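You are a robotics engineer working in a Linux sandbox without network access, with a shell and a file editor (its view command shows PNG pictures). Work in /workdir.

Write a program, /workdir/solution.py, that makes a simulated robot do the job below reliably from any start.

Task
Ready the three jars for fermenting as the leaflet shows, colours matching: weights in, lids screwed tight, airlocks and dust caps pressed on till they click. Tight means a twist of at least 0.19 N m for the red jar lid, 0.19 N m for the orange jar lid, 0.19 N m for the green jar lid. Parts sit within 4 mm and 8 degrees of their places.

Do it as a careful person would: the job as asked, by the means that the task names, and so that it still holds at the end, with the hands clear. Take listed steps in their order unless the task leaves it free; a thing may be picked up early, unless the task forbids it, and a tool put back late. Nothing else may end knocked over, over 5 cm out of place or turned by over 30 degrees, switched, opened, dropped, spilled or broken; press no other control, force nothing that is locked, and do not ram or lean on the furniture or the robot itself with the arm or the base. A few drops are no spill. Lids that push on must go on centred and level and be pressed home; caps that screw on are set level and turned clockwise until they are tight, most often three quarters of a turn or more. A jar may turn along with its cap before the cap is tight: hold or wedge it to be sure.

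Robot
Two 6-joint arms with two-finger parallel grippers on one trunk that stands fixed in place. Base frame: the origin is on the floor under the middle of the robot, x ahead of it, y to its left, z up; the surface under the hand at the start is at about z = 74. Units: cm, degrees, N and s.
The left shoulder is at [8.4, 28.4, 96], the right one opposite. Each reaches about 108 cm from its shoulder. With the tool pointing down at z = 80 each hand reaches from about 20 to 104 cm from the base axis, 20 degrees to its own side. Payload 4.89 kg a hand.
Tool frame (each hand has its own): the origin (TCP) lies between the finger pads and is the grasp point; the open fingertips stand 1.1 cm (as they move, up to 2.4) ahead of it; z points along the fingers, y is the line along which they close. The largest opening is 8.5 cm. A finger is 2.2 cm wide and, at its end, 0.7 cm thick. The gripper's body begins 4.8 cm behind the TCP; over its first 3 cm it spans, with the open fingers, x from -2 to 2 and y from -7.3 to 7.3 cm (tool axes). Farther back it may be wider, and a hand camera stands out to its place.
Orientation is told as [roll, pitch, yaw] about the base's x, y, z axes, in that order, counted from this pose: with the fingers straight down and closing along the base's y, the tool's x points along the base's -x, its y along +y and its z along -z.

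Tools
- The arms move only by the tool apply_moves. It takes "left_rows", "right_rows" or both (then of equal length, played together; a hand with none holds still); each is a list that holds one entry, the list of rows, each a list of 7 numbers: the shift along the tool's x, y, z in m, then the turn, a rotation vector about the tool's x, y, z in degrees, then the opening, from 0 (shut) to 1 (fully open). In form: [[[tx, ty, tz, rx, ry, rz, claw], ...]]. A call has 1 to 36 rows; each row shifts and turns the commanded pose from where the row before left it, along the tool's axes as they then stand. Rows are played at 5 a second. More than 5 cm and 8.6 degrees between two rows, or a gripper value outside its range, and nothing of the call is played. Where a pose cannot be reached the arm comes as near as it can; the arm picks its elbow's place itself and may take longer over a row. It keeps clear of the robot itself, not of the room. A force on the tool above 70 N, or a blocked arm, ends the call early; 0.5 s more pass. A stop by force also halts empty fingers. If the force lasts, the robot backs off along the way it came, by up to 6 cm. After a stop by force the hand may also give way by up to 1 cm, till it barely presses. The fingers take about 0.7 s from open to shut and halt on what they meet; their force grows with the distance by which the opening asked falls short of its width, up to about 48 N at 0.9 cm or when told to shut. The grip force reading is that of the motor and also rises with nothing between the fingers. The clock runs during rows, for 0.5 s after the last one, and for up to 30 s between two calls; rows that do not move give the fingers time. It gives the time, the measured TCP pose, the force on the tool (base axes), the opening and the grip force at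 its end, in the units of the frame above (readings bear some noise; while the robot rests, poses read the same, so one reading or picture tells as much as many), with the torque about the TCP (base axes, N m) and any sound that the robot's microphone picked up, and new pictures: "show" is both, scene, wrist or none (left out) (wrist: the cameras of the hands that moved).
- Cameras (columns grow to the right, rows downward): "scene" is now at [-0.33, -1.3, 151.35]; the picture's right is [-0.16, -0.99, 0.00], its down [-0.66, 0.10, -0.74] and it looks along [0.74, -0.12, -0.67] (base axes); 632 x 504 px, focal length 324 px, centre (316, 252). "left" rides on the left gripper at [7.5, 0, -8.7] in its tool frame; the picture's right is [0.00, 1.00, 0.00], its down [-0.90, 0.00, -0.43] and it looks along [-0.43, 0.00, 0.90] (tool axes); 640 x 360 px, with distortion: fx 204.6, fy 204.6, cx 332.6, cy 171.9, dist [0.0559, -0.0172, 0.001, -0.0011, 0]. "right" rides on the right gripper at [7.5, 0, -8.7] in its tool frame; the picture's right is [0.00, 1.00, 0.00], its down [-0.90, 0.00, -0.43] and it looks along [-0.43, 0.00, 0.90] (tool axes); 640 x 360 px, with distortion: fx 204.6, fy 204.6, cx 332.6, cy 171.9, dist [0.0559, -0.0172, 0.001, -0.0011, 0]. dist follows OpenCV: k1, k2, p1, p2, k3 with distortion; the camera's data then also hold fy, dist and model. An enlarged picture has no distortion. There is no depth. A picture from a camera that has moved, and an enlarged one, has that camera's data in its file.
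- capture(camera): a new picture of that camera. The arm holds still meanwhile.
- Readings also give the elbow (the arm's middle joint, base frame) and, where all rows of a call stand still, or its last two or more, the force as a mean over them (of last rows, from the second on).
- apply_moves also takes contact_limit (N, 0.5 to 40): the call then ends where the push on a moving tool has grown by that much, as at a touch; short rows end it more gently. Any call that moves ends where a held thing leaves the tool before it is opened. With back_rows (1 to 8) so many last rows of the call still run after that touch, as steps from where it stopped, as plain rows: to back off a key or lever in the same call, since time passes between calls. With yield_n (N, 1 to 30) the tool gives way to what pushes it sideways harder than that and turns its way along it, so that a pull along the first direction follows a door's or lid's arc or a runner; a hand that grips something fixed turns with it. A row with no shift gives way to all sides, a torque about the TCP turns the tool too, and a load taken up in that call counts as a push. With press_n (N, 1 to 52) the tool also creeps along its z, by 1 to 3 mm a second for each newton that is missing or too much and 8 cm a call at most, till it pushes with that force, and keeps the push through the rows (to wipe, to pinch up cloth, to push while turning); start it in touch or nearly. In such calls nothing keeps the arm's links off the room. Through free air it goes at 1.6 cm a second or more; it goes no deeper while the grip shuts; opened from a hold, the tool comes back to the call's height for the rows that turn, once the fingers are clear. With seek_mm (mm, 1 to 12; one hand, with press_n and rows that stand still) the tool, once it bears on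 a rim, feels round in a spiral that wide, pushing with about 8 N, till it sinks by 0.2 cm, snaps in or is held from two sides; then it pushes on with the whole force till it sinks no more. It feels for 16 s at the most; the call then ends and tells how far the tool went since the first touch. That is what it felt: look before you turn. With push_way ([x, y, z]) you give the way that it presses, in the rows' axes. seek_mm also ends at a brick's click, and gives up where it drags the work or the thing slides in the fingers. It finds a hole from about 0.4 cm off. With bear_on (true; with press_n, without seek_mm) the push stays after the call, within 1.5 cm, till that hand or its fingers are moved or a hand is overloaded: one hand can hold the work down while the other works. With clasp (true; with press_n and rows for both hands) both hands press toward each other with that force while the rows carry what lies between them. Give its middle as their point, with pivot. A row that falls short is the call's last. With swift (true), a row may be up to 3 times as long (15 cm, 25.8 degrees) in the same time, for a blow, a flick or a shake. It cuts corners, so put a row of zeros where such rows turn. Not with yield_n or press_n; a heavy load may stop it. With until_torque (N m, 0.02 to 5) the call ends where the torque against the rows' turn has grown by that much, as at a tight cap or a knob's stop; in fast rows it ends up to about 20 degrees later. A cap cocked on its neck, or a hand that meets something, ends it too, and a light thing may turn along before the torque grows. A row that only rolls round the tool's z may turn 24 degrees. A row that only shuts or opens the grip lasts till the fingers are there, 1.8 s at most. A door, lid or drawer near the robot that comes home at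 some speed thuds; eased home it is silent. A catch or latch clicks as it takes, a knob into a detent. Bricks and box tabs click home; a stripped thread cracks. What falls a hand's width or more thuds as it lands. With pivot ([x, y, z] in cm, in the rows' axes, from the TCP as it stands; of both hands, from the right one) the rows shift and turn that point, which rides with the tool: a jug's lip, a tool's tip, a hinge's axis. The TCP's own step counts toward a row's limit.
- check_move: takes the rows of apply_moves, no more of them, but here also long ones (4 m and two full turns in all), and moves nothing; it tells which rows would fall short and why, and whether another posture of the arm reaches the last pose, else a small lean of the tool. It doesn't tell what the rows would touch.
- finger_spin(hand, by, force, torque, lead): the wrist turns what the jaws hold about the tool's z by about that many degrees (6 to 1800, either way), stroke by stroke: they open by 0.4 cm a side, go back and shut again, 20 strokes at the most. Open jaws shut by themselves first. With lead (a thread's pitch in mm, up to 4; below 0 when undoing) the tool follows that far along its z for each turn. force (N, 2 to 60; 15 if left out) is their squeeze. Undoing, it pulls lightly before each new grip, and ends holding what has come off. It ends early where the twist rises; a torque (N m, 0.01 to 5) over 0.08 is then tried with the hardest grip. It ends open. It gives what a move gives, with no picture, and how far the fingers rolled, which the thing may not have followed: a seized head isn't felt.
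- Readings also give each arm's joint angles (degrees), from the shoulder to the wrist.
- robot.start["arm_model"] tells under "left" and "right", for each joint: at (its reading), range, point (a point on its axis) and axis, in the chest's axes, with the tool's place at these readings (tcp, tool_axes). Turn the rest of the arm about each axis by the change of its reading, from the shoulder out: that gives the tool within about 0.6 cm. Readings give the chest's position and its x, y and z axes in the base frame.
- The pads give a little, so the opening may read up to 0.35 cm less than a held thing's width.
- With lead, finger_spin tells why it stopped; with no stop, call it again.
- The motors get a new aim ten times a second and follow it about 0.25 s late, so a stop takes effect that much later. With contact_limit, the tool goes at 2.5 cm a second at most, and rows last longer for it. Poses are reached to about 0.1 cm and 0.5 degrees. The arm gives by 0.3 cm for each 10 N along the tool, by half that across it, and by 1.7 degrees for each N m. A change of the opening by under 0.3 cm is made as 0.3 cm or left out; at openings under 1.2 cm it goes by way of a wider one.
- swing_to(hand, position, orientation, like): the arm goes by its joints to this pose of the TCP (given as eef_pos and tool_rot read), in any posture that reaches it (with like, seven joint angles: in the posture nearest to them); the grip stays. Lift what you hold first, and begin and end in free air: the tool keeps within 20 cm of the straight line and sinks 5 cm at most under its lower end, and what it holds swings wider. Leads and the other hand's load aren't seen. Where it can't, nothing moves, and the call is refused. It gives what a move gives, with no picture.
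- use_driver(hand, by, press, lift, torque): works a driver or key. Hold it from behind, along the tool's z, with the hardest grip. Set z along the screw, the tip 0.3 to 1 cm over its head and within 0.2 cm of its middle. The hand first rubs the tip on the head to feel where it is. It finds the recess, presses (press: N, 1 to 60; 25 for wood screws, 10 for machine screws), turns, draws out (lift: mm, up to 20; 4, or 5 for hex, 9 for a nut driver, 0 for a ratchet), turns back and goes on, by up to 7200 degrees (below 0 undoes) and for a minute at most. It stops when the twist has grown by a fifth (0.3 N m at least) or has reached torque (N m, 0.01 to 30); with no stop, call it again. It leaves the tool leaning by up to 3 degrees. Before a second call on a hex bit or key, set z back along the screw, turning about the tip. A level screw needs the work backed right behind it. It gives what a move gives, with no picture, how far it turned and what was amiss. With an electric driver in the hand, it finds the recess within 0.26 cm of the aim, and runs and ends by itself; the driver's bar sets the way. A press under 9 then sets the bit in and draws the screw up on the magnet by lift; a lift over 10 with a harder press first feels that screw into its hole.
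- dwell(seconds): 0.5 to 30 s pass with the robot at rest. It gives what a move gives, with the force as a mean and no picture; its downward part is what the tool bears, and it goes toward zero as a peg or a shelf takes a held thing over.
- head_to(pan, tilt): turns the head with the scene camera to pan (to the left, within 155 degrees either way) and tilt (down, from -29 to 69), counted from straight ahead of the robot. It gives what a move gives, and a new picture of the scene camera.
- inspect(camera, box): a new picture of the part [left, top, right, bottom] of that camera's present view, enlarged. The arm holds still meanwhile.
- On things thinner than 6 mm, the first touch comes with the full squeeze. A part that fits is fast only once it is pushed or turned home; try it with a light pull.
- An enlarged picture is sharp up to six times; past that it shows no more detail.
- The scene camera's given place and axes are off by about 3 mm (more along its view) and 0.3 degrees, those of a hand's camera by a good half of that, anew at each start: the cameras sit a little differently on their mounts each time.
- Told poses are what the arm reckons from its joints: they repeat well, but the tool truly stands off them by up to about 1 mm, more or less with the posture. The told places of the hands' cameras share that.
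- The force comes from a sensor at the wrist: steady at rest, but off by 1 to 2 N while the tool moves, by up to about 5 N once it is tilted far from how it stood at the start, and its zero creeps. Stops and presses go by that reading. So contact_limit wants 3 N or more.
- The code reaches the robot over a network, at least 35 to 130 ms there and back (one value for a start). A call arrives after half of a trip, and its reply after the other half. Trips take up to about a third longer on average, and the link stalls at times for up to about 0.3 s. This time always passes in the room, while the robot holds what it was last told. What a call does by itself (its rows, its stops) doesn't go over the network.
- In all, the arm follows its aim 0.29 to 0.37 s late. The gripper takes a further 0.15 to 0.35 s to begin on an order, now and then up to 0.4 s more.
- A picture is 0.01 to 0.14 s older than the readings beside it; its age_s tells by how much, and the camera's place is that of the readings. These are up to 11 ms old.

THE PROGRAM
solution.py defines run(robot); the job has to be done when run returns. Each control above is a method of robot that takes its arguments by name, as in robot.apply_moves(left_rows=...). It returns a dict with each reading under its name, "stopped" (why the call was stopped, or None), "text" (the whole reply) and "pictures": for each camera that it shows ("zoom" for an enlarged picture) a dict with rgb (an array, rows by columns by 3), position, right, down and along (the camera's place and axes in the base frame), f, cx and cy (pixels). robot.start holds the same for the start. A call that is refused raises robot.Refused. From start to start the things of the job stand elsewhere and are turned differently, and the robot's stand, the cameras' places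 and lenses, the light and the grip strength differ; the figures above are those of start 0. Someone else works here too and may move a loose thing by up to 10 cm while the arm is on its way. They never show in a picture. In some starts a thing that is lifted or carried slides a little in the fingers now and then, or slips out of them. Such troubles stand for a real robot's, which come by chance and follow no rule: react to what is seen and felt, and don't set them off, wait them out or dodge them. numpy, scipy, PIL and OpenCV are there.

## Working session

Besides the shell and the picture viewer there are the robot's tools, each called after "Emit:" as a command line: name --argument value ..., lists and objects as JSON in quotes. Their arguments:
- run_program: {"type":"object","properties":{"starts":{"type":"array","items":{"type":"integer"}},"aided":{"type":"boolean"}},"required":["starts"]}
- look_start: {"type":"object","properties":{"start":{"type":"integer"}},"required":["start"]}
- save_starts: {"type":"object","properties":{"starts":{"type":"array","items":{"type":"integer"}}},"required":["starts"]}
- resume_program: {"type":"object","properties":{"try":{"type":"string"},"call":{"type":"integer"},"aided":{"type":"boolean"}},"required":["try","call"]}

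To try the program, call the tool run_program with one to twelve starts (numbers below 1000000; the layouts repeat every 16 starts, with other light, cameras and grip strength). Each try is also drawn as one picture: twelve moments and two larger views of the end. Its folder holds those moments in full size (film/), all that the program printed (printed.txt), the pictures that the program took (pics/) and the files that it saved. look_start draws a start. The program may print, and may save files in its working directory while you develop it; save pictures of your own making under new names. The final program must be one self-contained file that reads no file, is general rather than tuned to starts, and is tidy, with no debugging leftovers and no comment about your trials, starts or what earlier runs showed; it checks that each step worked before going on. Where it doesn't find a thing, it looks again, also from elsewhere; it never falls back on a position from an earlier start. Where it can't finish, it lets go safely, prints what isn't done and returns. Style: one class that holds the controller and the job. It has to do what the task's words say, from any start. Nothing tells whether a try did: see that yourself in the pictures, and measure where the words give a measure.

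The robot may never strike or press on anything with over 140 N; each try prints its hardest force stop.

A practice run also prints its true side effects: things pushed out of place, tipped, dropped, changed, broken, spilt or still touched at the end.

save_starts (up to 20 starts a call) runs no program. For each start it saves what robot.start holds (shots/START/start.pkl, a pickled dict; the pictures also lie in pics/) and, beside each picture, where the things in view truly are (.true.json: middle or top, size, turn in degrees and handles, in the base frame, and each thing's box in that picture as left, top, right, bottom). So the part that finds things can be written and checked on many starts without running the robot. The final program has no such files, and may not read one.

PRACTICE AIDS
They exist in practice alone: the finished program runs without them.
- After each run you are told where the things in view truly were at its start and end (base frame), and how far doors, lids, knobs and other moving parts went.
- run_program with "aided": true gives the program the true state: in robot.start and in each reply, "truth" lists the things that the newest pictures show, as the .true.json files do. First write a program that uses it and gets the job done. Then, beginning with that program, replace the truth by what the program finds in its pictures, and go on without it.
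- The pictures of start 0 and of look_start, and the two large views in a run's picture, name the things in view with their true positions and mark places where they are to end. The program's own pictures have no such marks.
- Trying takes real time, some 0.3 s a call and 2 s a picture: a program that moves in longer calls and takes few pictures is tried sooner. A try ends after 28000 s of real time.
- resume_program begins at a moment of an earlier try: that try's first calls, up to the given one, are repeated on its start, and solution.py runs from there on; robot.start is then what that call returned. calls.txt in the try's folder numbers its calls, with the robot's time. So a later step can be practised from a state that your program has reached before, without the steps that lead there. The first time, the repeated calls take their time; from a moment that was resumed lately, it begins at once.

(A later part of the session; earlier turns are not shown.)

View /workdir/runs/041_start171/film.png

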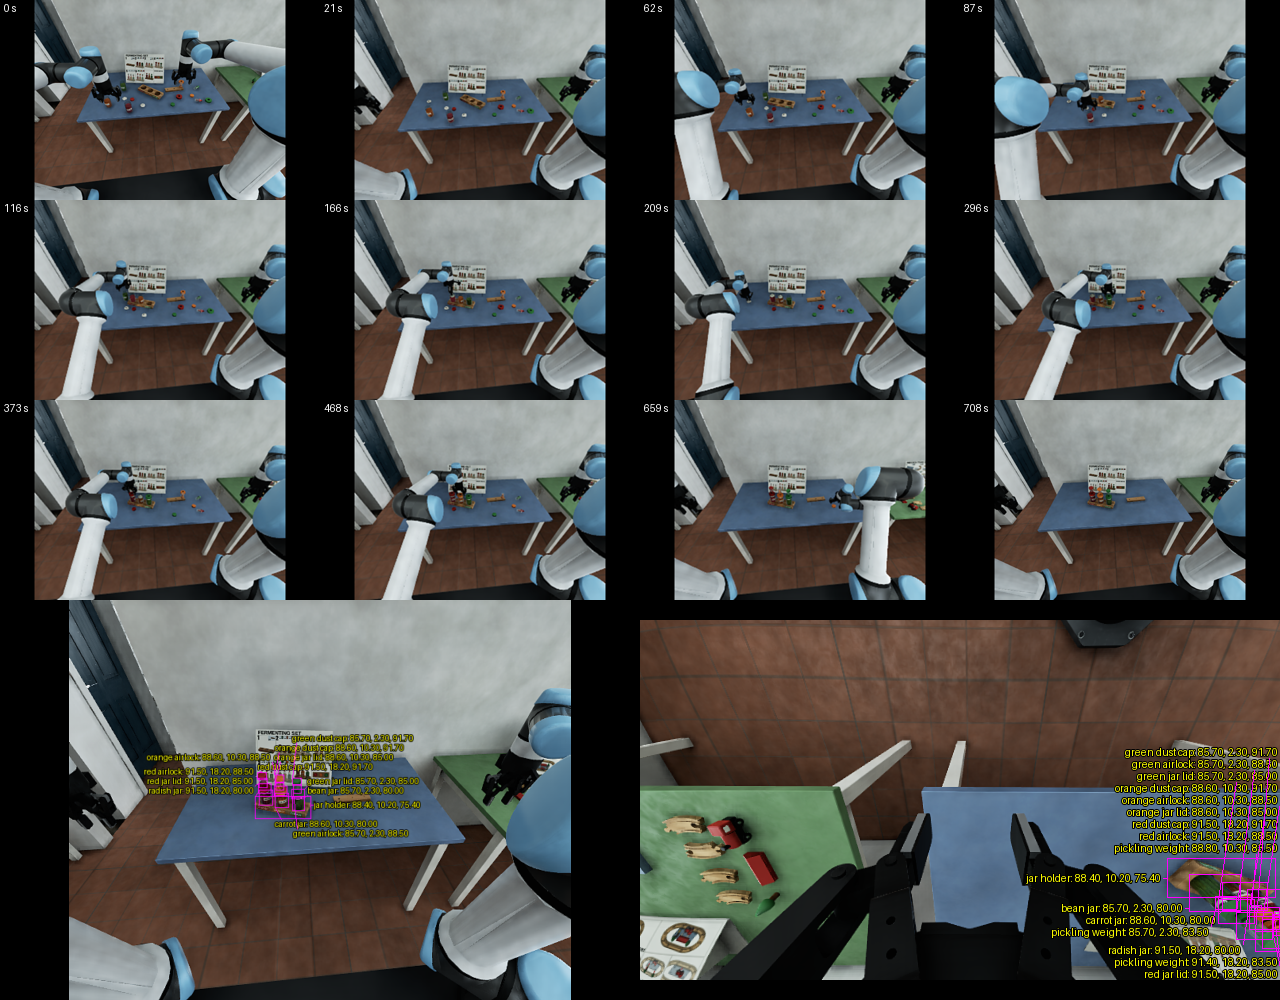

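Emit:
run_program --starts '[172,173,174,175,176,177,178,179,180,181,182,183]' --aided false

```text
start 172: the program ran to its end; ended at 789 s after 386 calls; force stops 0; side effects: none; picture: runs/042_start172/film.png
truly, at the start (base frame, cm): jar holder middle [87.0, -15.0, 75.4], turned -90.0 degrees; radish jar middle [74.1, 3.4, 79.2], turned 61.0 degrees; pickling weight middle [66.9, -5.3, 75.1], turned 100.0 degrees; carrot jar middle [85.3, 3.0, 79.2], turned 104.0 degrees; pickling weight middle [94.8, 2.9, 75.1], turned 2.0 degrees; bean jar middle [74.8, 13.1, 79.2], turned 149.0 degrees; pickling weight middle [84.1, 21.6, 75.1], turned 96.0 degrees; red jar lid middle [79.2, -44.2, 74.9], turned -110.0 degrees; red airlock middle [72.4, -32.9, 75.6], turned 178.0 degrees; red dust cap middle [98.7, -10.8, 74.7], turned -12.0 degrees; orange jar lid middle [74.7, -19.9, 74.9], turned 164.0 degrees; orange airlock middle [97.8, -46.9, 75.6], turned -155.0 degrees; orange dust cap middle [96.6, -22.5, 74.7], turned -65.0 degrees; green jar lid middle [66.3, -23.3, 74.9], turned -172.0 degrees; green airlock middle [69.3, -43.3, 75.6], turned -16.0 degrees; green dust cap middle [73.9, -8.1, 74.7], turned 104.0 degrees
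truly, at the end (base frame, cm): jar holder middle [87.2, -15.0, 75.4], turned -90.0 degrees; radish jar middle [87.4, -6.3, 80.0], turned -20.0 degrees; pickling weight middle [87.3, -23.4, 83.5], turned 49.0 degrees; carrot jar middle [87.3, -14.9, 80.0], turned 164.0 degrees; pickling weight middle [87.3, -14.8, 83.5], turned 4.0 degrees; bean jar middle [87.2, -23.3, 80.0], turned 52.0 degrees; pickling weight middle [87.5, -6.4, 83.5], turned -57.0 degrees; red jar lid middle [87.4, -6.3, 85.0], turned -98.0 degrees; red airlock middle [87.4, -6.3, 88.5], turned -180.0 degrees; red dust cap middle [87.4, -6.3, 91.7], turned -13.0 degrees; orange jar lid middle [87.3, -14.9, 85.0], turned 94.0 degrees; orange airlock middle [87.3, -14.9, 88.5], turned -176.0 degrees; orange dust cap middle [87.3, -14.9, 91.7], turned -126.0 degrees; green jar lid middle [87.2, -23.3, 85.0], turned 7.0 degrees; green airlock middle [87.2, -23.3, 88.5], turned 180.0 degrees; green dust cap middle [87.2, -23.3, 91.7], turned 103.0 degrees
Trying again: the second weight doesn't lie as the grasp was planned.

start 173: the program ran to its end; ended at 722 s after 356 calls; force stops 0; side effects: none; picture: runs/042_start173/film.png
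truly, at the start (base frame, cm): jar holder middle [87.0, -15.0, 75.4], turned -90.0 degrees; radish jar middle [94.8, 16.1, 79.2], turned 21.0 degrees; pickling weight middle [71.7, -2.9, 75.1], turned -136.0 degrees; carrot jar middle [72.3, 20.4, 79.2], turned -8.0 degrees; pickling weight middle [82.3, 5.8, 75.1], turned -87.0 degrees; bean jar middle [85.9, 14.6, 79.2], turned -124.0 degrees; pickling weight middle [74.0, 32.2, 75.1], turned 16.0 degrees; red jar lid middle [90.3, -57.1, 74.9], turned -5.0 degrees; red airlock middle [105.8, -53.9, 75.6], turned 169.0 degrees; red dust cap middle [67.7, -32.2, 74.7], turned 180.0 degrees; orange jar lid middle [75.7, -30.6, 74.9], turned 119.0 degrees; orange airlock middle [70.3, -41.0, 75.6], turned 84.0 degrees; orange dust cap middle [77.1, -16.3, 74.7], turned 75.0 degrees; green jar lid middle [82.3, -45.3, 74.9], turned -27.0 degrees; green airlock middle [96.4, -18.1, 75.6], turned -44.0 degrees; green dust cap middle [68.7, -10.9, 74.7], turned 159.0 degrees
truly, at the end (base frame, cm): jar holder middle [87.2, -15.1, 75.4], turned -90.0 degrees; radish jar middle [87.4, -6.4, 80.0], turned -107.0 degrees; pickling weight middle [87.4, -23.3, 83.5], turned 165.0 degrees; carrot jar middle [87.3, -14.9, 80.0], turned -22.0 degrees; pickling weight middle [87.3, -15.0, 83.5], turned -102.0 degrees; bean jar middle [87.3, -23.4, 80.0], turned -154.0 degrees; pickling weight middle [87.4, -6.4, 83.5], turned -142.0 degrees; red jar lid middle [87.4, -6.4, 85.0], turned 10.0 degrees; red airlock middle [87.4, -6.4, 88.5], turned -177.0 degrees; red dust cap middle [87.4, -6.4, 91.7], turned 60.0 degrees; orange jar lid middle [87.3, -14.9, 85.0], turned 62.0 degrees; orange airlock middle [87.3, -14.9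, 88.5], turned 179.0 degrees; orange dust cap middle [87.3, -14.9, 91.7], turned 45.0 degrees; green jar lid middle [87.3, -23.4, 85.0], turned 138.0 degrees; green airlock middle [87.3, -23.4, 88.5], turned 170.0 degrees; green dust cap middle [87.3, -23.4, 91.7], turned 157.0 degrees
Trying again: the red airlock doesn't lie as the grasp was planned.

start 174: the program ran to its end; ended at 686 s after 355 calls; force stops 0; side effects: none; picture: runs/042_start174/film.png
truly, at the start (base frame, cm): jar holder middle [88.6, -24.0, 75.4], turned -89.0 degrees; radish jar middle [73.6, 10.5, 79.2], turned 37.0 degrees; pickling weight middle [97.8, -35.4, 75.1], turned -64.0 degrees; carrot jar middle [84.3, 2.6, 79.2], turned -136.0 degrees; pickling weight middle [66.9, -9.6, 75.1], turned -75.0 degrees; bean jar middle [76.7, -14.9, 79.2], turned -19.0 degrees; pickling weight middle [93.5, -2.2, 75.1], turned -93.0 degrees; red jar lid middle [67.1, -73.7, 74.9], turned 93.0 degrees; red airlock middle [82.1, -61.3, 75.6], turned -175.0 degrees; red dust cap middle [98.9, -12.0, 74.7], turned 82.0 degrees; orange jar lid middle [82.0, -52.4, 74.9], turned 109.0 degrees; orange airlock middle [67.7, -50.9, 75.6], turned 134.0 degrees; orange dust cap middle [69.4, -38.0, 74.7], turned 127.0 degrees; green jar lid middle [72.1, -63.6, 74.9], turned 1.0 degrees; green airlock middle [68.2, -23.7, 75.6], turned 170.0 degrees; green dust cap middle [68.1, -30.2, 74.7], turned 60.0 degrees
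truly, at the end (base frame, cm): jar holder middle [88.9, -24.0, 75.4], turned -90.0 degrees; radish jar middle [89.0, -15.4, 80.0], turned 9.0 degrees; carrot jar middle [89.0, -23.9, 80.0], turned 122.0 degrees; pickling weight middle [89.1, -32.4, 83.5], turned -91.0 degrees; bean jar middle [89.0, -32.4, 80.0], turned -34.0 degrees; pickling weight middle [89.0, -23.9, 83.5], turned -179.0 degrees; red jar lid middle [89.0, -15.4, 85.0], turned -61.0 degrees; red airlock middle [89.0, -15.4, 88.5], turned -180.0 degrees; red dust cap middle [89.0, -15.4, 91.7], turned -84.0 degrees; orange jar lid middle [89.0, -23.9, 85.0], turned -50.0 degrees; orange airlock middle [89.0, -23.9, 88.5], turned -174.0 degrees; orange dust cap middle [89.0, -23.9, 91.7], turned 82.0 degrees; green jar lid middle [89.0, -32.4, 85.0], turned -146.0 degrees; green airlock middle [89.0, -32.4, 88.5], turned 180.0 degrees; green dust cap middle [89.0, -32.4, 91.7], turned 102.0 degrees

start 175: the program ran to its end; ended at 720 s after 360 calls; force stops 0; side effects: none; picture: runs/042_start175/film.png
truly, at the start (base frame, cm): jar holder middle [87.0, 5.0, 75.4], turned -90.0 degrees; radish jar middle [82.5, 24.4, 79.2], turned 129.0 degrees; pickling weight middle [68.2, 33.2, 75.1], turned 17.0 degrees; carrot jar middle [92.7, 33.8, 79.2], turned -39.0 degrees; pickling weight middle [71.8, 13.1, 75.1], turned -44.0 degrees; bean jar middle [96.3, 17.6, 79.2], turned -180.0 degrees; pickling weight middle [75.4, 34.1, 75.1], turned 146.0 degrees; red jar lid middle [78.0, -27.9, 74.9], turned -27.0 degrees; red airlock middle [72.7, -15.2, 75.6], turned -124.0 degrees; red dust cap middle [71.2, 21.3, 74.7], turned 2.0 degrees; orange jar lid middle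 [78.0, -0.4, 74.9], turned -174.0 degrees; orange airlock middle [95.5, -5.9, 75.6], turned -57.0 degrees; orange dust cap middle [72.0, -36.2, 74.7], turned -141.0 degrees; green jar lid middle [68.0, -24.3, 74.9], turned 14.0 degrees; green airlock middle [79.0, -40.1, 75.6], turned -87.0 degrees; green dust cap middle [69.1, 0.7, 74.7], turned -3.0 degrees
truly, at the end (base frame, cm): jar holder middle [86.2, 5.0, 75.4], turned -90.0 degrees; radish jar middle [86.3, 13.6, 80.0], turned 125.0 degrees; pickling weight middle [86.3, 13.6, 83.5], turned 12.0 degrees; carrot jar middle [86.3, 5.0, 80.0], turned -159.0 degrees; pickling weight middle [86.3, -3.3, 83.5], turned -113.0 degrees; bean jar middle [86.3, -3.3, 80.0], turned 97.0 degrees; pickling weight middle [86.3, 5.0, 83.5], turned -168.0 degrees; red jar lid middle [86.3, 13.6, 85.0], turned 101.0 degrees; red airlock middle [86.3, 13.6, 88.5], turned -180.0 degrees; red dust cap middle [86.3, 13.6, 91.7], turned 62.0 degrees; orange jar lid middle [86.3, 5.0, 85.0], turned 177.0 degrees; orange airlock middle [86.3, 5.0, 88.5], turned 153.0 degrees; orange dust cap middle [86.3, 5.0, 91.7], turned 83.0 degrees; green jar lid middle [86.3, -3.3, 85.0], turned 171.0 degrees; green airlock middle [86.3, -3.3, 88.5], turned -180.0 degrees; green dust cap middle [86.3, -3.3, 91.7], turned -3.0 degrees
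Trying again: the orange airlock doesn't lie as the grasp was planned.

start 176: the program ran to its end; ended at 697 s after 372 calls; force stops 0; side effects: none; picture: runs/042_start176/film.png
truly, at the start (base frame, cm): jar holder middle [80.0, -9.7, 75.4], turned 6.0 degrees; radish jar middle [105.0, 14.6, 79.2], turned -58.0 degrees; pickling weight middle [70.2, 7.5, 75.1], turned -159.0 degrees; carrot jar middle [83.2, 24.8, 79.2], turned -118.0 degrees; pickling weight middle [91.8, 12.2, 75.1], turned -121.0 degrees; bean jar middle [68.3, 18.0, 79.2], turned 80.0 degrees; pickling weight middle [69.8, 31.4, 75.1], turned -76.0 degrees; red jar lid middle [71.0, -54.6, 74.9], turned 180.0 degrees; red airlock middle [74.7, -23.5, 75.6], turned 126.0 degrees; red dust cap middle [101.2, 6.1, 74.7], turned -79.0 degrees; orange jar lid middle [74.5, -42.5, 74.9], turned -17.0 degrees; orange airlock middle [89.3, -59.1, 75.6], turned -64.0 degrees; orange dust cap middle [86.6, 1.4, 74.7], turned 50.0 degrees; green jar lid middle [67.6, -33.1, 74.9], turned 126.0 degrees; green airlock middle [93.0, -22.0, 75.6], turned -109.0 degrees; green dust cap middle [76.9, -31.8, 74.7], turned -9.0 degrees
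truly, at the end (base frame, cm): jar holder middle [80.2, -9.7, 75.4], turned 6.0 degrees; radish jar middle [71.9, -10.4, 80.0], turned -63.0 degrees; pickling weight middle [71.9, -10.4, 83.5], turned 137.0 degrees; carrot jar middle [80.3, -9.5, 80.0], turned -49.0 degrees; pickling weight middle [88.8, -8.6, 83.5], turned 130.0 degrees; bean jar middle [88.8, -8.6, 80.0], turned 60.0 degrees; pickling weight middle [80.3, -9.6, 83.5], turned -142.0 degrees; red jar lid middle [71.9, -10.4, 85.0], turned 79.0 degrees; red airlock middle [71.9, -10.4, 88.5], turned -180.0 degrees; red dust cap middle [71.9, -10.4, 91.7], turned -63.0 degrees; orange jar lid middle [80.3, -9.5, 85.0], turned -127.0 degrees; orange airlock middle [80.3, -9.5, 88.5], turned -136.0 degrees; orange dust cap middle [80.3, -9.5, 91.7], turned 80.0 degrees; green jar lid middle [88.8, -8.6, 85.0], turned -96.0 degrees; green airlock middle [88.8, -8.6, 88.5], turned 179.0 degrees; green dust cap middle [88.8, -8.6, 91.7], turned -9.0 degrees

start 177: the program ran to its end; ended at 727 s after 372 calls; force stops 0; side effects: none; picture: runs/042_start177/film.png
truly, at the start (base frame, cm): jar holder middle [86.8, -10.7, 75.4], turned -92.0 degrees; radish jar middle [74.9, 28.3, 79.2], turned -21.0 degrees; pickling weight middle [80.8, 11.6, 75.1], turned 167.0 degrees; carrot jar middle [84.2, 41.2, 79.2], turned 0.0 degrees; pickling weight middle [98.1, -1.8, 75.1], turned 79.0 degrees; bean jar middle [75.5, -9.7, 79.2], turned -163.0 degrees; pickling weight middle [98.2, 6.0, 75.1], turned -2.0 degrees; red jar lid middle [98.5, -39.7, 74.9], turned -157.0 degrees; red airlock middle [73.8, -33.0, 75.6], turned -70.0 degrees; red dust cap middle [71.6,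 -1.2, 74.7], turned -143.0 degrees; orange jar lid middle [99.2, -11.6, 74.9], turned -67.0 degrees; orange airlock middle [82.3, -54.2, 75.6], turned -179.0 degrees; orange dust cap middle [82.8, -37.1, 74.7], turned 63.0 degrees; green jar lid middle [68.2, -21.5, 74.9], turned -41.0 degrees; green airlock middle [75.5, -56.8, 75.6], turned -73.0 degrees; green dust cap middle [78.4, 1.4, 74.7], turned -169.0 degrees
truly, at the end (base frame, cm): jar holder middle [85.5, -12.2, 75.4], turned -92.0 degrees; radish jar middle [86.0, -3.5, 80.0], turned -47.0 degrees; pickling weight middle [85.3, -20.5, 83.5], turned 147.0 degrees; carrot jar middle [85.7, -12.0, 80.0], turned -95.0 degrees; pickling weight middle [86.1, -3.5, 83.5], turned -39.0 degrees; bean jar middle [85.4, -20.5, 80.0], turned 177.0 degrees; pickling weight middle [85.7, -11.9, 83.5], turned 9.0 degrees; red jar lid middle [86.0, -3.5, 85.0], turned 132.0 degrees; red airlock middle [86.0, -3.5, 88.5], turned 180.0 degrees; red dust cap middle [86.0, -3.5, 91.7], turned -144.0 degrees; orange jar lid middle [85.7, -12.0, 85.0], turned -160.0 degrees; orange airlock middle [85.7, -12.0, 88.5], turned 119.0 degrees; orange dust cap middle [85.7, -12.0, 91.7], turned 18.0 degrees; green jar lid middle [85.4, -20.5, 85.0], turned 170.0 degrees; green airlock middle [85.4, -20.5, 88.5], turned -179.0 degrees; green dust cap middle [85.4, -20.5, 91.7], turned 176.0 degrees
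Trying again: the orange airlock doesn't lie as the grasp was planned.

start 178: the program ran to its end; ended at 776 s after 374 calls; force stops 0; side effects: none; picture: runs/042_start178/film.png
truly, at the start (base frame, cm): jar holder middle [86.0, -11.0, 75.4], turned -88.0 degrees; radish jar middle [90.5, 37.1, 79.2], turned -107.0 degrees; pickling weight middle [95.7, 9.6, 75.1], turned 44.0 degrees; carrot jar middle [93.0, 20.3, 79.2], turned -133.0 degrees; pickling weight middle [69.1, 13.1, 75.1], turned -27.0 degrees; bean jar middle [83.6, 21.4, 79.2], turned 116.0 degrees; pickling weight middle [71.3, 24.0, 75.1], turned 47.0 degrees; red jar lid middle [67.5, -45.0, 74.9], turned 40.0 degrees; red airlock middle [95.4, -7.1, 75.6], turned -121.0 degrees; red dust cap middle [65.6, -14.2, 74.7], turned 175.0 degrees; orange jar lid middle [80.8, -32.0, 74.9], turned -115.0 degrees; orange airlock middle [71.8, -36.0, 75.6], turned -179.0 degrees; orange dust cap middle [73.2, -11.3, 74.7], turned -173.0 degrees; green jar lid middle [86.4, -54.8, 74.9], turned -68.0 degrees; green airlock middle [99.9, -45.3, 75.6], turned 156.0 degrees; green dust cap middle [76.2, 4.0, 74.7], turned 131.0 degrees
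truly, at the end (base frame, cm): jar holder middle [86.3, -11.0, 75.4], turned -89.0 degrees; radish jar middle [86.2, -2.3, 80.0], turned -122.0 degrees; pickling weight middle [86.2, -2.3, 83.5], turned -106.0 degrees; carrot jar middle [86.4, -10.8, 80.0], turned 130.0 degrees; pickling weight middle [86.6, -19.3, 83.5], turned -49.0 degrees; bean jar middle [86.6, -19.3, 80.0], turned 64.0 degrees; pickling weight middle [86.4, -10.8, 83.5], turned 23.0 degrees; red jar lid middle [86.2, -2.3, 85.0], turned 46.0 degrees; red airlock middle [86.2, -2.3, 88.5], turned -170.0 degrees; red dust cap middle [86.2, -2.3, 91.7], turned 176.0 degrees; orange jar lid middle [86.4, -10.8, 85.0], turned 162.0 degrees; orange airlock middle [86.4, -10.8, 88.5], turned -180.0 degrees; orange dust cap middle [86.4, -10.8, 91.7], turned 127.0 degrees; green jar lid middle [86.6, -19.3, 85.0], turned 110.0 degrees; green airlock middle [86.6, -19.3, 88.5], turned -165.0 degrees; green dust cap middle [86.7, -19.3, 91.7], turned 131.0 degrees
Trying again: the orange jar doesn't lie as the grasp was planned.

start 179: the program ran to its end; ended at 625 s after 339 calls; force stops 0; side effects: none; picture: runs/042_start179/film.png
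truly, at the start (base frame, cm): jar holder middle [86.7, -19.6, 75.4], turned -85.0 degrees; radish jar middle [105.6, 12.5, 79.2], turned 159.0 degrees; pickling weight middle [65.1, -23.8, 75.1], turned 93.0 degrees; carrot jar middle [89.8, 22.4, 79.2], turned -71.0 degrees; pickling weight middle [63.8, -10.2, 75.1], turned -179.0 degrees; bean jar middle [74.2, -20.7, 79.2], turned -44.0 degrees; pickling weight middle [82.5, 7.7, 75.1], turned -165.0 degrees; red jar lid middle [82.0, -55.8, 74.9], turned -15.0 degrees; red airlock middle [73.2, -64.8, 75.6], turned -25.0 degrees; red dust cap middle [75.5, 11.4, 74.7], turned -94.0 degrees; orange jar lid middle [95.6, -68.3, 74.9], turned -22.0 degrees; orange airlock middle [80.6, -30.6, 75.6], turned -121.0 degrees; orange dust cap middle [78.1, -36.7, 74.7], turned -1.0 degrees; green jar lid middle [98.1, -40.4, 74.9], turned -171.0 degrees; green airlock middle [97.5, -27.8, 75.6], turned -78.0 degrees; green dust cap middle [65.8, -36.7, 74.7], turned 157.0 degrees
truly, at the end (base frame, cm): jar holder middle [86.9, -19.5, 75.4], turned -85.0 degrees; radish jar middle [86.4, -10.9, 80.0], turned 93.0 degrees; pickling weight middle [87.8, -27.9, 83.5], turned 68.0 degrees; carrot jar middle [87.0, -19.4, 80.0], turned -51.0 degrees; pickling weight middle [87.0, -19.3, 83.5], turned 175.0 degrees; bean jar middle [87.7, -27.9, 80.0], turned -69.0 degrees; pickling weight middle [86.4, -10.9, 83.5], turned 145.0 degrees; red jar lid middle [86.4, -10.9, 85.0], turned -62.0 degrees; red airlock middle [86.4, -10.9, 88.5], turned -180.0 degrees; red dust cap middle [86.4, -10.9, 91.7], turned -139.0 degrees; orange jar lid middle [87.0, -19.4, 85.0], turned -146.0 degrees; orange airlock middle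 [87.0, -19.4, 88.5], turned 172.0 degrees; orange dust cap middle [87.0, -19.4, 91.7], turned -2.0 degrees; green jar lid middle [87.7, -27.9, 85.0], turned 30.0 degrees; green airlock middle [87.7, -27.9, 88.5], turned -171.0 degrees; green dust cap middle [87.7, -27.9, 91.7], turned 157.0 degrees
Trying again: the orange jar is no longer where it was.

start 180: the program ran to its end; ended at 657 s after 330 calls; force stops 0; side effects: none; picture: runs/042_start180/film.png
truly, at the start (base frame, cm): jar holder middle [87.8, -12.9, 75.4], turned 102.0 degrees; radish jar middle [87.0, 10.5, 79.2], turned 140.0 degrees; pickling weight middle [70.2, -11.0, 75.1], turned -144.0 degrees; carrot jar middle [93.6, 33.5, 79.2], turned 8.0 degrees; pickling weight middle [68.1, 2.1, 75.1], turned 22.0 degrees; bean jar middle [77.8, 30.1, 79.2], turned 74.0 degrees; pickling weight middle [69.1, 20.9, 75.1], turned -96.0 degrees; red jar lid middle [71.4, -48.3, 74.9], turned 122.0 degrees; red airlock middle [99.3, -41.7, 75.6], turned -133.0 degrees; red dust cap middle [70.4, -17.9, 74.7], turned 167.0 degrees; orange jar lid middle [70.2, -35.2, 74.9], turned -35.0 degrees; orange airlock middle [91.9, -58.2, 75.6], turned 145.0 degrees; orange dust cap middle [66.9, -27.1, 74.7], turned -88.0 degrees; green jar lid middle [82.5, -54.1, 74.9], turned 102.0 degrees; green airlock middle [96.6, -49.6, 75.6], turned -14.0 degrees; green dust cap middle [81.3, -35.0, 74.7], turned 2.0 degrees
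truly, at the end (base frame, cm): jar holder middle [87.9, -12.9, 75.4], turned 101.0 degrees; radish jar middle [89.7, -21.0, 80.0], turned 96.0 degrees; pickling weight middle [86.4, -4.4, 83.5], turned 97.0 degrees; carrot jar middle [88.0, -12.7, 80.0], turned -61.0 degrees; pickling weight middle [89.7, -21.0, 83.5], turned -23.0 degrees; bean jar middle [86.3, -4.4, 80.0], turned 28.0 degrees; pickling weight middle [88.0, -12.7, 83.5], turned -137.0 degrees; red jar lid middle [89.7, -21.0, 85.0], turned -6.0 degrees; red airlock middle [89.7, -21.0, 88.5], turned -179.0 degrees; red dust cap middle [89.7, -21.0, 91.7], turned 91.0 degrees; orange jar lid middle [88.0, -12.7, 85.0], turned -149.0 degrees; orange airlock middle [88.0, -12.7, 88.5], turned -173.0 degrees; orange dust cap middle [88.0, -12.7, 91.7], turned 152.0 degrees; green jar lid middle [86.3, -4.4, 85.0], turned 89.0 degrees; green airlock middle [86.3, -4.4, 88.5], turned -172.0 degrees; green dust cap middle [86.3, -4.4, 91.7], turned -88.0 degrees

start 181: the program ran to its end; ended at 701 s after 361 calls; force stops 0; side effects: none; picture: runs/042_start181/film.png
truly, at the start (base frame, cm): jar holder middle [86.3, -16.3, 75.4], turned -89.0 degrees; radish jar middle [70.2, -10.4, 79.2], turned -38.0 degrees; pickling weight middle [97.6, -2.9, 75.1], turned 13.0 degrees; carrot jar middle [69.2, 3.6, 79.2], turned -105.0 degrees; pickling weight middle [82.8, 11.2, 75.1], turned -138.0 degrees; bean jar middle [75.6, 23.7, 79.2], turned -176.0 degrees; pickling weight middle [91.6, 25.7, 75.1], turned 135.0 degrees; red jar lid middle [97.8, -39.9, 74.9], turned 64.0 degrees; red airlock middle [76.6, -52.8, 75.6], turned 147.0 degrees; red dust cap middle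 [73.7, -21.5, 74.7], turned 29.0 degrees; orange jar lid middle [68.0, -44.0, 74.9], turned -42.0 degrees; orange airlock middle [99.4, -49.8, 75.6], turned 115.0 degrees; orange dust cap middle [66.4, -21.1, 74.7], turned 39.0 degrees; green jar lid middle [82.0, -39.2, 74.9], turned -94.0 degrees; green airlock middle [71.9, -30.3, 75.6], turned -78.0 degrees; green dust cap middle [95.8, -27.6, 74.7], turned 158.0 degrees
truly, at the end (base frame, cm): jar holder middle [86.6, -16.3, 75.4], turned -90.0 degrees; radish jar middle [86.6, -7.7, 80.0], turned 32.0 degrees; pickling weight middle [86.7, -7.7, 83.5], turned -4.0 degrees; carrot jar middle [86.7, -16.2, 80.0], turned -113.0 degrees; pickling weight middle [86.7, -24.7, 83.5], turned -157.0 degrees; bean jar middle [86.8, -24.7, 80.0], turned 60.0 degrees; pickling weight middle [86.9, -16.2, 83.5], turned 127.0 degrees; red jar lid middle [86.6, -7.7, 85.0], turned 32.0 degrees; red airlock middle [86.6, -7.7, 88.5], turned -179.0 degrees; red dust cap middle [86.6, -7.7, 91.7], turned -91.0 degrees; orange jar lid middle [86.7, -16.2, 85.0], turned -93.0 degrees; orange airlock middle [86.7, -16.2, 88.5], turned -180.0 degrees; orange dust cap middle [86.7, -16.2, 91.7], turned 9.0 degrees; green jar lid middle [86.8, -24.7, 85.0], turned 121.0 degrees; green airlock middle [86.8, -24.7, 88.5], turned 180.0 degrees; green dust cap middle [86.8, -24.7, 91.7], turned 129.0 degrees

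start 182: the program ran to its end; ended at 760 s after 371 calls; force stops 0; side effects: none; picture: runs/042_start182/film.png
truly, at the start (base frame, cm): jar holder middle [91.6, -5.1, 75.4], turned -92.0 degrees; radish jar middle [94.7, 28.4, 79.2], turned -12.0 degrees; pickling weight middle [81.4, 20.3, 75.1], turned -7.0 degrees; carrot jar middle [94.0, 18.5, 79.2], turned -9.0 degrees; pickling weight middle [67.7, 38.0, 75.1], turned -167.0 degrees; bean jar middle [76.6, 12.7, 79.2], turned 144.0 degrees; pickling weight middle [73.0, 27.5, 75.1], turned 41.0 degrees; red jar lid middle [77.6, -10.7, 74.9], turned 152.0 degrees; red airlock middle [82.3, -35.5, 75.6], turned 95.0 degrees; red dust cap middle [86.3, 13.5, 74.7], turned 138.0 degrees; orange jar lid middle [74.2, -39.0, 74.9], turned -105.0 degrees; orange airlock middle [74.3, -50.9, 75.6], turned 156.0 degrees; orange dust cap middle [70.1, -1.5, 74.7], turned 96.0 degrees; green jar lid middle [83.5, -51.1, 74.9], turned 95.0 degrees; green airlock middle [96.9, -37.8, 75.6], turned 73.0 degrees; green dust cap middle [82.6, -1.5, 74.7], turned -90.0 degrees
truly, at the end (base frame, cm): jar holder middle [86.7, -5.2, 75.4], turned -86.0 degrees; radish jar middle [86.2, 3.2, 80.0], turned 4.0 degrees; pickling weight middle [86.8, -5.0, 83.5], turned -141.0 degrees; carrot jar middle [86.8, -5.0, 80.0], turned -82.0 degrees; pickling weight middle [86.2, 3.2, 83.5], turned -91.0 degrees; bean jar middle [87.6, -13.5, 80.0], turned 124.0 degrees; pickling weight middle [87.6, -13.5, 83.5], turned -9.0 degrees; red jar lid middle [86.2, 3.2, 85.0], turned 112.0 degrees; red airlock middle [86.2, 3.2, 88.5], turned 180.0 degrees; red dust cap middle [86.2, 3.2, 91.7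], turned -162.0 degrees; orange jar lid middle [86.8, -5.0, 85.0], turned -70.0 degrees; orange airlock middle [86.8, -5.0, 88.5], turned -167.0 degrees; orange dust cap middle [86.8, -5.0, 91.7], turned 96.0 degrees; green jar lid middle [87.6, -13.5, 85.0], turned -57.0 degrees; green airlock middle [87.6, -13.5, 88.5], turned -155.0 degrees; green dust cap middle [87.6, -13.5, 91.7], turned -166.0 degrees

start 183: the program ran to its end; ended at 768 s after 381 calls; force stops 0; side effects: none; picture: runs/042_start183/film.png
truly, at the start (base frame, cm): jar holder middle [90.2, -7.0, 75.4], turned 89.0 degrees; radish jar middle [87.1, 44.3, 79.2], turned 86.0 degrees; pickling weight middle [79.4, -8.9, 75.1], turned -88.0 degrees; carrot jar middle [76.7, 22.7, 79.2], turned 179.0 degrees; pickling weight middle [77.3, -1.5, 75.1], turned 7.0 degrees; bean jar middle [73.5, 13.7, 79.2], turned -136.0 degrees; pickling weight middle [77.3, 4.8, 75.1], turned 6.0 degrees; red jar lid middle [70.3, -47.4, 74.9], turned 32.0 degrees; red airlock middle [96.0, -27.0, 75.6], turned 79.0 degrees; red dust cap middle [69.2, -26.3, 74.7], turned -29.0 degrees; orange jar lid middle [78.3, -25.5, 74.9], turned 143.0 degrees; orange airlock middle [82.9, -48.9, 75.6], turned 93.0 degrees; orange dust cap middle [69.5, -8.8, 74.7], turned -145.0 degrees; green jar lid middle [101.4, -42.7, 74.9], turned 82.0 degrees; green airlock middle [69.2, -34.4, 75.6], turned -172.0 degrees; green dust cap middle [86.4, 17.6, 74.7], turned -121.0 degrees
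truly, at the end (base frame, cm): jar holder middle [85.8, 3.0, 75.4], turned 89.0 degrees; radish jar middle [85.8, -5.3, 80.0], turned -6.0 degrees; pickling weight middle [86.0, 2.9, 83.5], turned 37.0 degrees; carrot jar middle [86.0, 2.9, 80.0], turned 34.0 degrees; pickling weight middle [85.8, -5.3, 83.5], turned -70.0 degrees; bean jar middle [86.1, 11.6, 80.0], turned -177.0 degrees; pickling weight middle [86.1, 11.6, 83.5], turned -34.0 degrees; red jar lid middle [85.8, -5.3, 85.0], turned -134.0 degrees; red airlock middle [85.8, -5.3, 88.5], turned 171.0 degrees; red dust cap middle [85.8, -5.3, 91.7], turned -133.0 degrees; orange jar lid middle [86.0, 2.9, 85.0], turned 73.0 degrees; orange airlock middle [86.0, 2.9, 88.5], turned -177.0 degrees; orange dust cap middle [86.0, 2.9, 91.7], turned -144.0 degrees; green jar lid middle [86.1, 11.6, 85.0], turned 62.0 degrees; green airlock middle [86.1, 11.6, 88.5], turned 174.0 degrees; green dust cap middle [86.1, 11.6, 91.7], turned -16.0 degrees
Trying again: the holder has moved.
Trying again: the holder has moved.
```

```bash
cd /workdir; ls runs/042_start174/pics | grep -v json | tr '\n' ' '; echo; ls runs/042_start183/pics | grep -v json | head -30 | tr '\n' ' '; cat mont.py; head -40 runs/042_start183/calls.txt | tr '\n' ';'
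```

```text
000_left.png 000_right.png 000_scene.png 001_zoom.png 003_zoom.png 006_scene.png 007_zoom.png 008_zoom.png 009_zoom.png 012_zoom.png 015_zoom.png 018_zoom.png 024_zoom.png 032_zoom.png 035_zoom.png 041_zoom.png 047_zoom.png 050_zoom.png 053_zoom.png 059_zoom.png 065_zoom.png 068_zoom.png 071_zoom.png 077_zoom.png 083_zoom.png 085_zoom.png 089_zoom.png 094_zoom.png 101_zoom.png 103_zoom.png 107_zoom.png 112_zoom.png 119_zoom.png 122_zoom.png 127_zoom.png 134_zoom.png 136_zoom.png 139_zoom.png 144_zoom.png 151_zoom.png 154_zoom.png 159_zoom.png 165_zoom.png 168_zoom.png 171_zoom.png 175_zoom.png 181_zoom.png 199_zoom.png 201_zoom.png 205_zoom.png 209_zoom.png 215_zoom.png 233_zoom.png 235_zoom.png 238_zoom.png 242_zoom.png 248_zoom.png 273_zoom.png 275_zoom.png 278_zoom.png 284_zoom.png 293_zoom.png 296_zoom.png 299_zoom.png 303_zoom.png 314_zoom.png 320_zoom.png 322_zoom.png 325_zoom.png 330_zoom.png 340_zoom.png 342_zoom.png 346_zoom.png 350_zoom.png 359_zoom.png 366_zoom.png 368_zoom.png 371_zoom.png 375_zoom.png 384_zoom.png 387_zoom.png 390_zoom.png 394_zoom.png 401_zoom.png 
000_left.png 000_right.png 000_scene.png 001_zoom.png 003_zoom.png 006_scene.png 007_zoom.png 008_zoom.png 009_zoom.png 012_zoom.png 017_zoom.png 020_zoom.png 021_zoom.png 022_zoom.png 025_zoom.png 028_zoom.png 035_zoom.png 043_zoom.png 046_zoom.png 047_zoom.png 048_zoom.png 051_zoom.png 054_zoom.png 060_zoom.png 068_zoom.png 077_zoom.png 080_zoom.png 083_zoom.png 089_zoom.png 095_zoom.png import sys
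from PIL import Image
out=sys.argv[1]; cols=int(sys.argv[2]); sc=float(sys.argv[3]); fs=sys.argv[4:]
ims=[Image.open(f).convert('RGB') for f in fs]
ims=[i.resize((int(i.width*sc),int(i.height*sc)),Image.LANCZOS) if sc!=1 else i for i in ims]
w=max(i.width for i in ims); h=max(i.height for i in ims)
M=Image.new('RGB',(w*cols,h*((len(ims)+cols-1)//cols)))
from PIL import ImageDraw
for k,i in enumerate(ims):
    M.paste(i,((k%cols)*w,(k//cols)*h)); ImageDraw.Draw(M).text(((k%cols)*w+2,(k//cols)*h+2),fs[k].split('/')[-1],fill=(255,255,0))
M.save(out)
1 0.1 s inspect;2 2.9 s apply_moves;3 3.0 s inspect;4 5.5 s apply_moves;5 6.6 s head_to;6 6.8 s inspect;7 6.8 s inspect;8 6.9 s inspect;9 14.9 s apply_moves;10 15.0 s inspect;11 23.4 s apply_moves;12 29.3 s apply_moves;13 29.3 s inspect;14 35.6 s apply_moves;15 35.7 s inspect;16 35.8 s inspect;17 35.8 s inspect;18 48.2 s apply_moves;19 48.3 s inspect;20 49.4 s apply_moves;21 51.7 s apply_moves;22 51.7 s inspect;23 52.8 s apply_moves;24 55.1 s apply_moves;25 56.6 s apply_moves;26 60.7 s apply_moves;27 60.7 s inspect;28 63.0 s apply_moves;29 65.4 s apply_moves;30 67.3 s apply_moves;31 68.8 s apply_moves;32 76.4 s apply_moves;33 76.5 s inspect;34 82.9 s apply_moves;35 83.0 s inspect;36 83.0 s inspect;37 83.1 s inspect;38 91.7 s apply_moves;39 91.8 s inspect;40 92.8 s apply_moves;
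```

```bash
cd /workdir && P=runs/042_start174/pics; python mont.py m1.png 3 0.7 $P/101_zoom.png $P/119_zoom.png $P/134_zoom.png $P/151_zoom.png $P/165_zoom.png $P/175_zoom.png $P/209_zoom.png $P/242_zoom.png $P/401_zoom.png; P=runs/042_start183/pics; python mont.py m2.png 3 0.65 $P/008_zoom.png $P/012_zoom.png $P/017_zoom.png $P/021_zoom.png $P/043_zoom.png $P/047_zoom.png $P/068_zoom.png $P/077_zoom.png $P/089_zoom.png
```

```text
(no output)
```

View /workdir/m1.png

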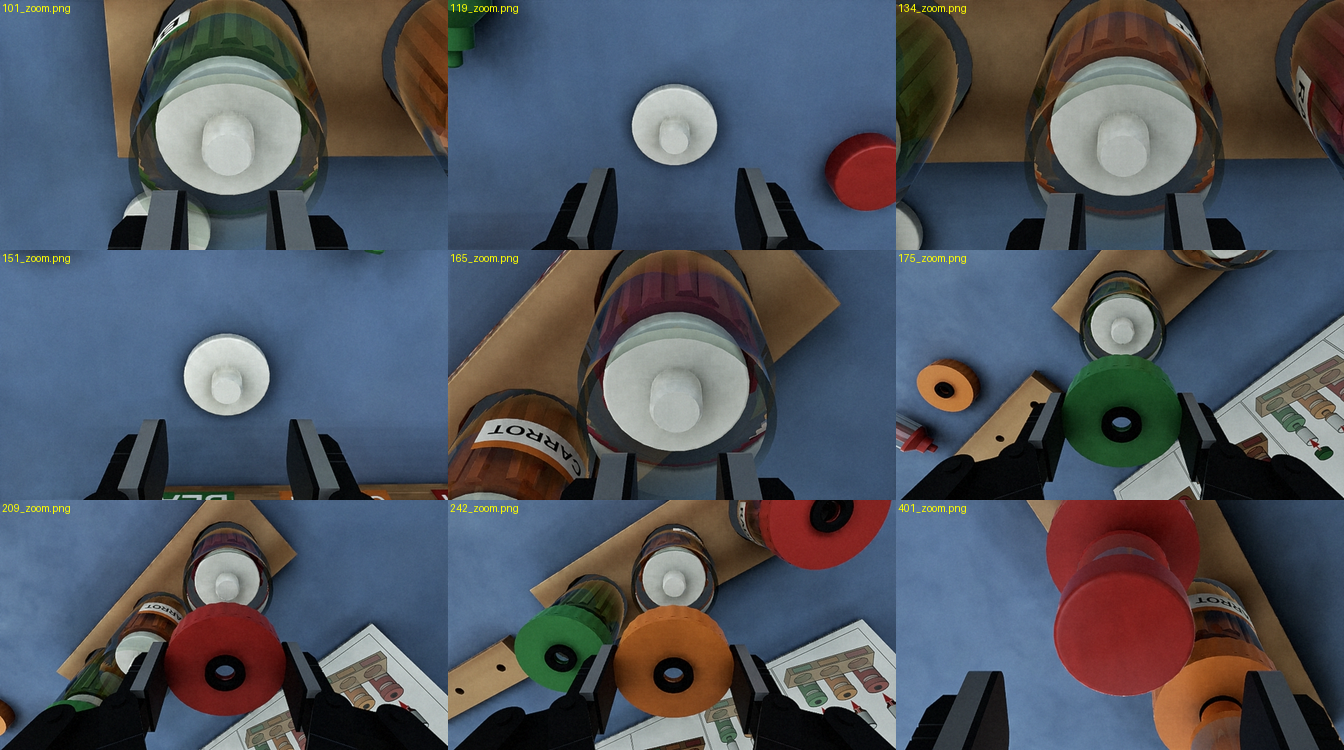

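View /workdir/m2.png

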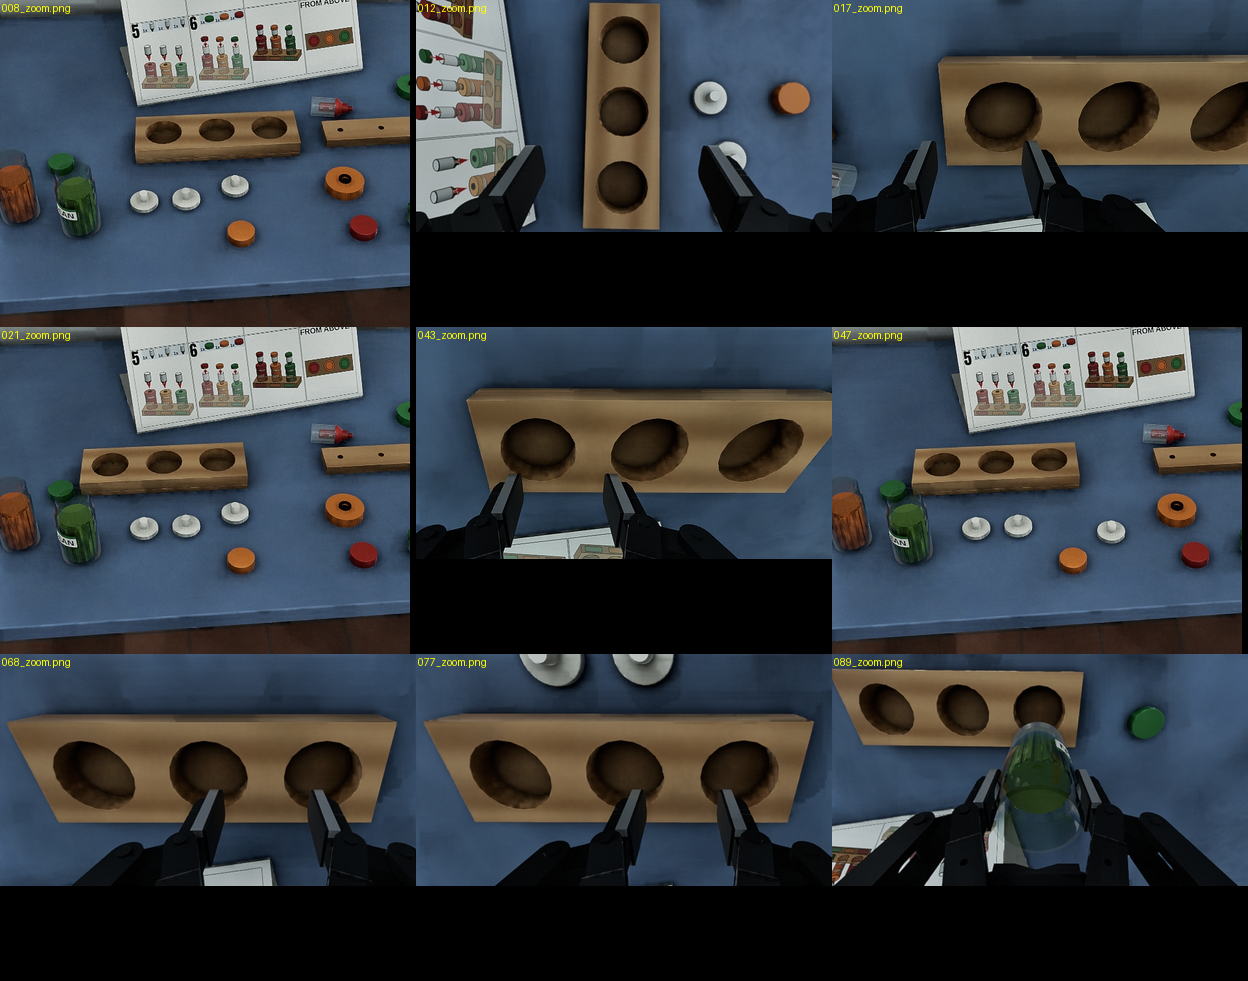

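```bash
cd /workdir; md5sum solution.py final_v3.py
```

```text
489091a39c05b87e8fa6989985db3600  solution.py
489091a39c05b87e8fa6989985db3600  final_v3.py
```

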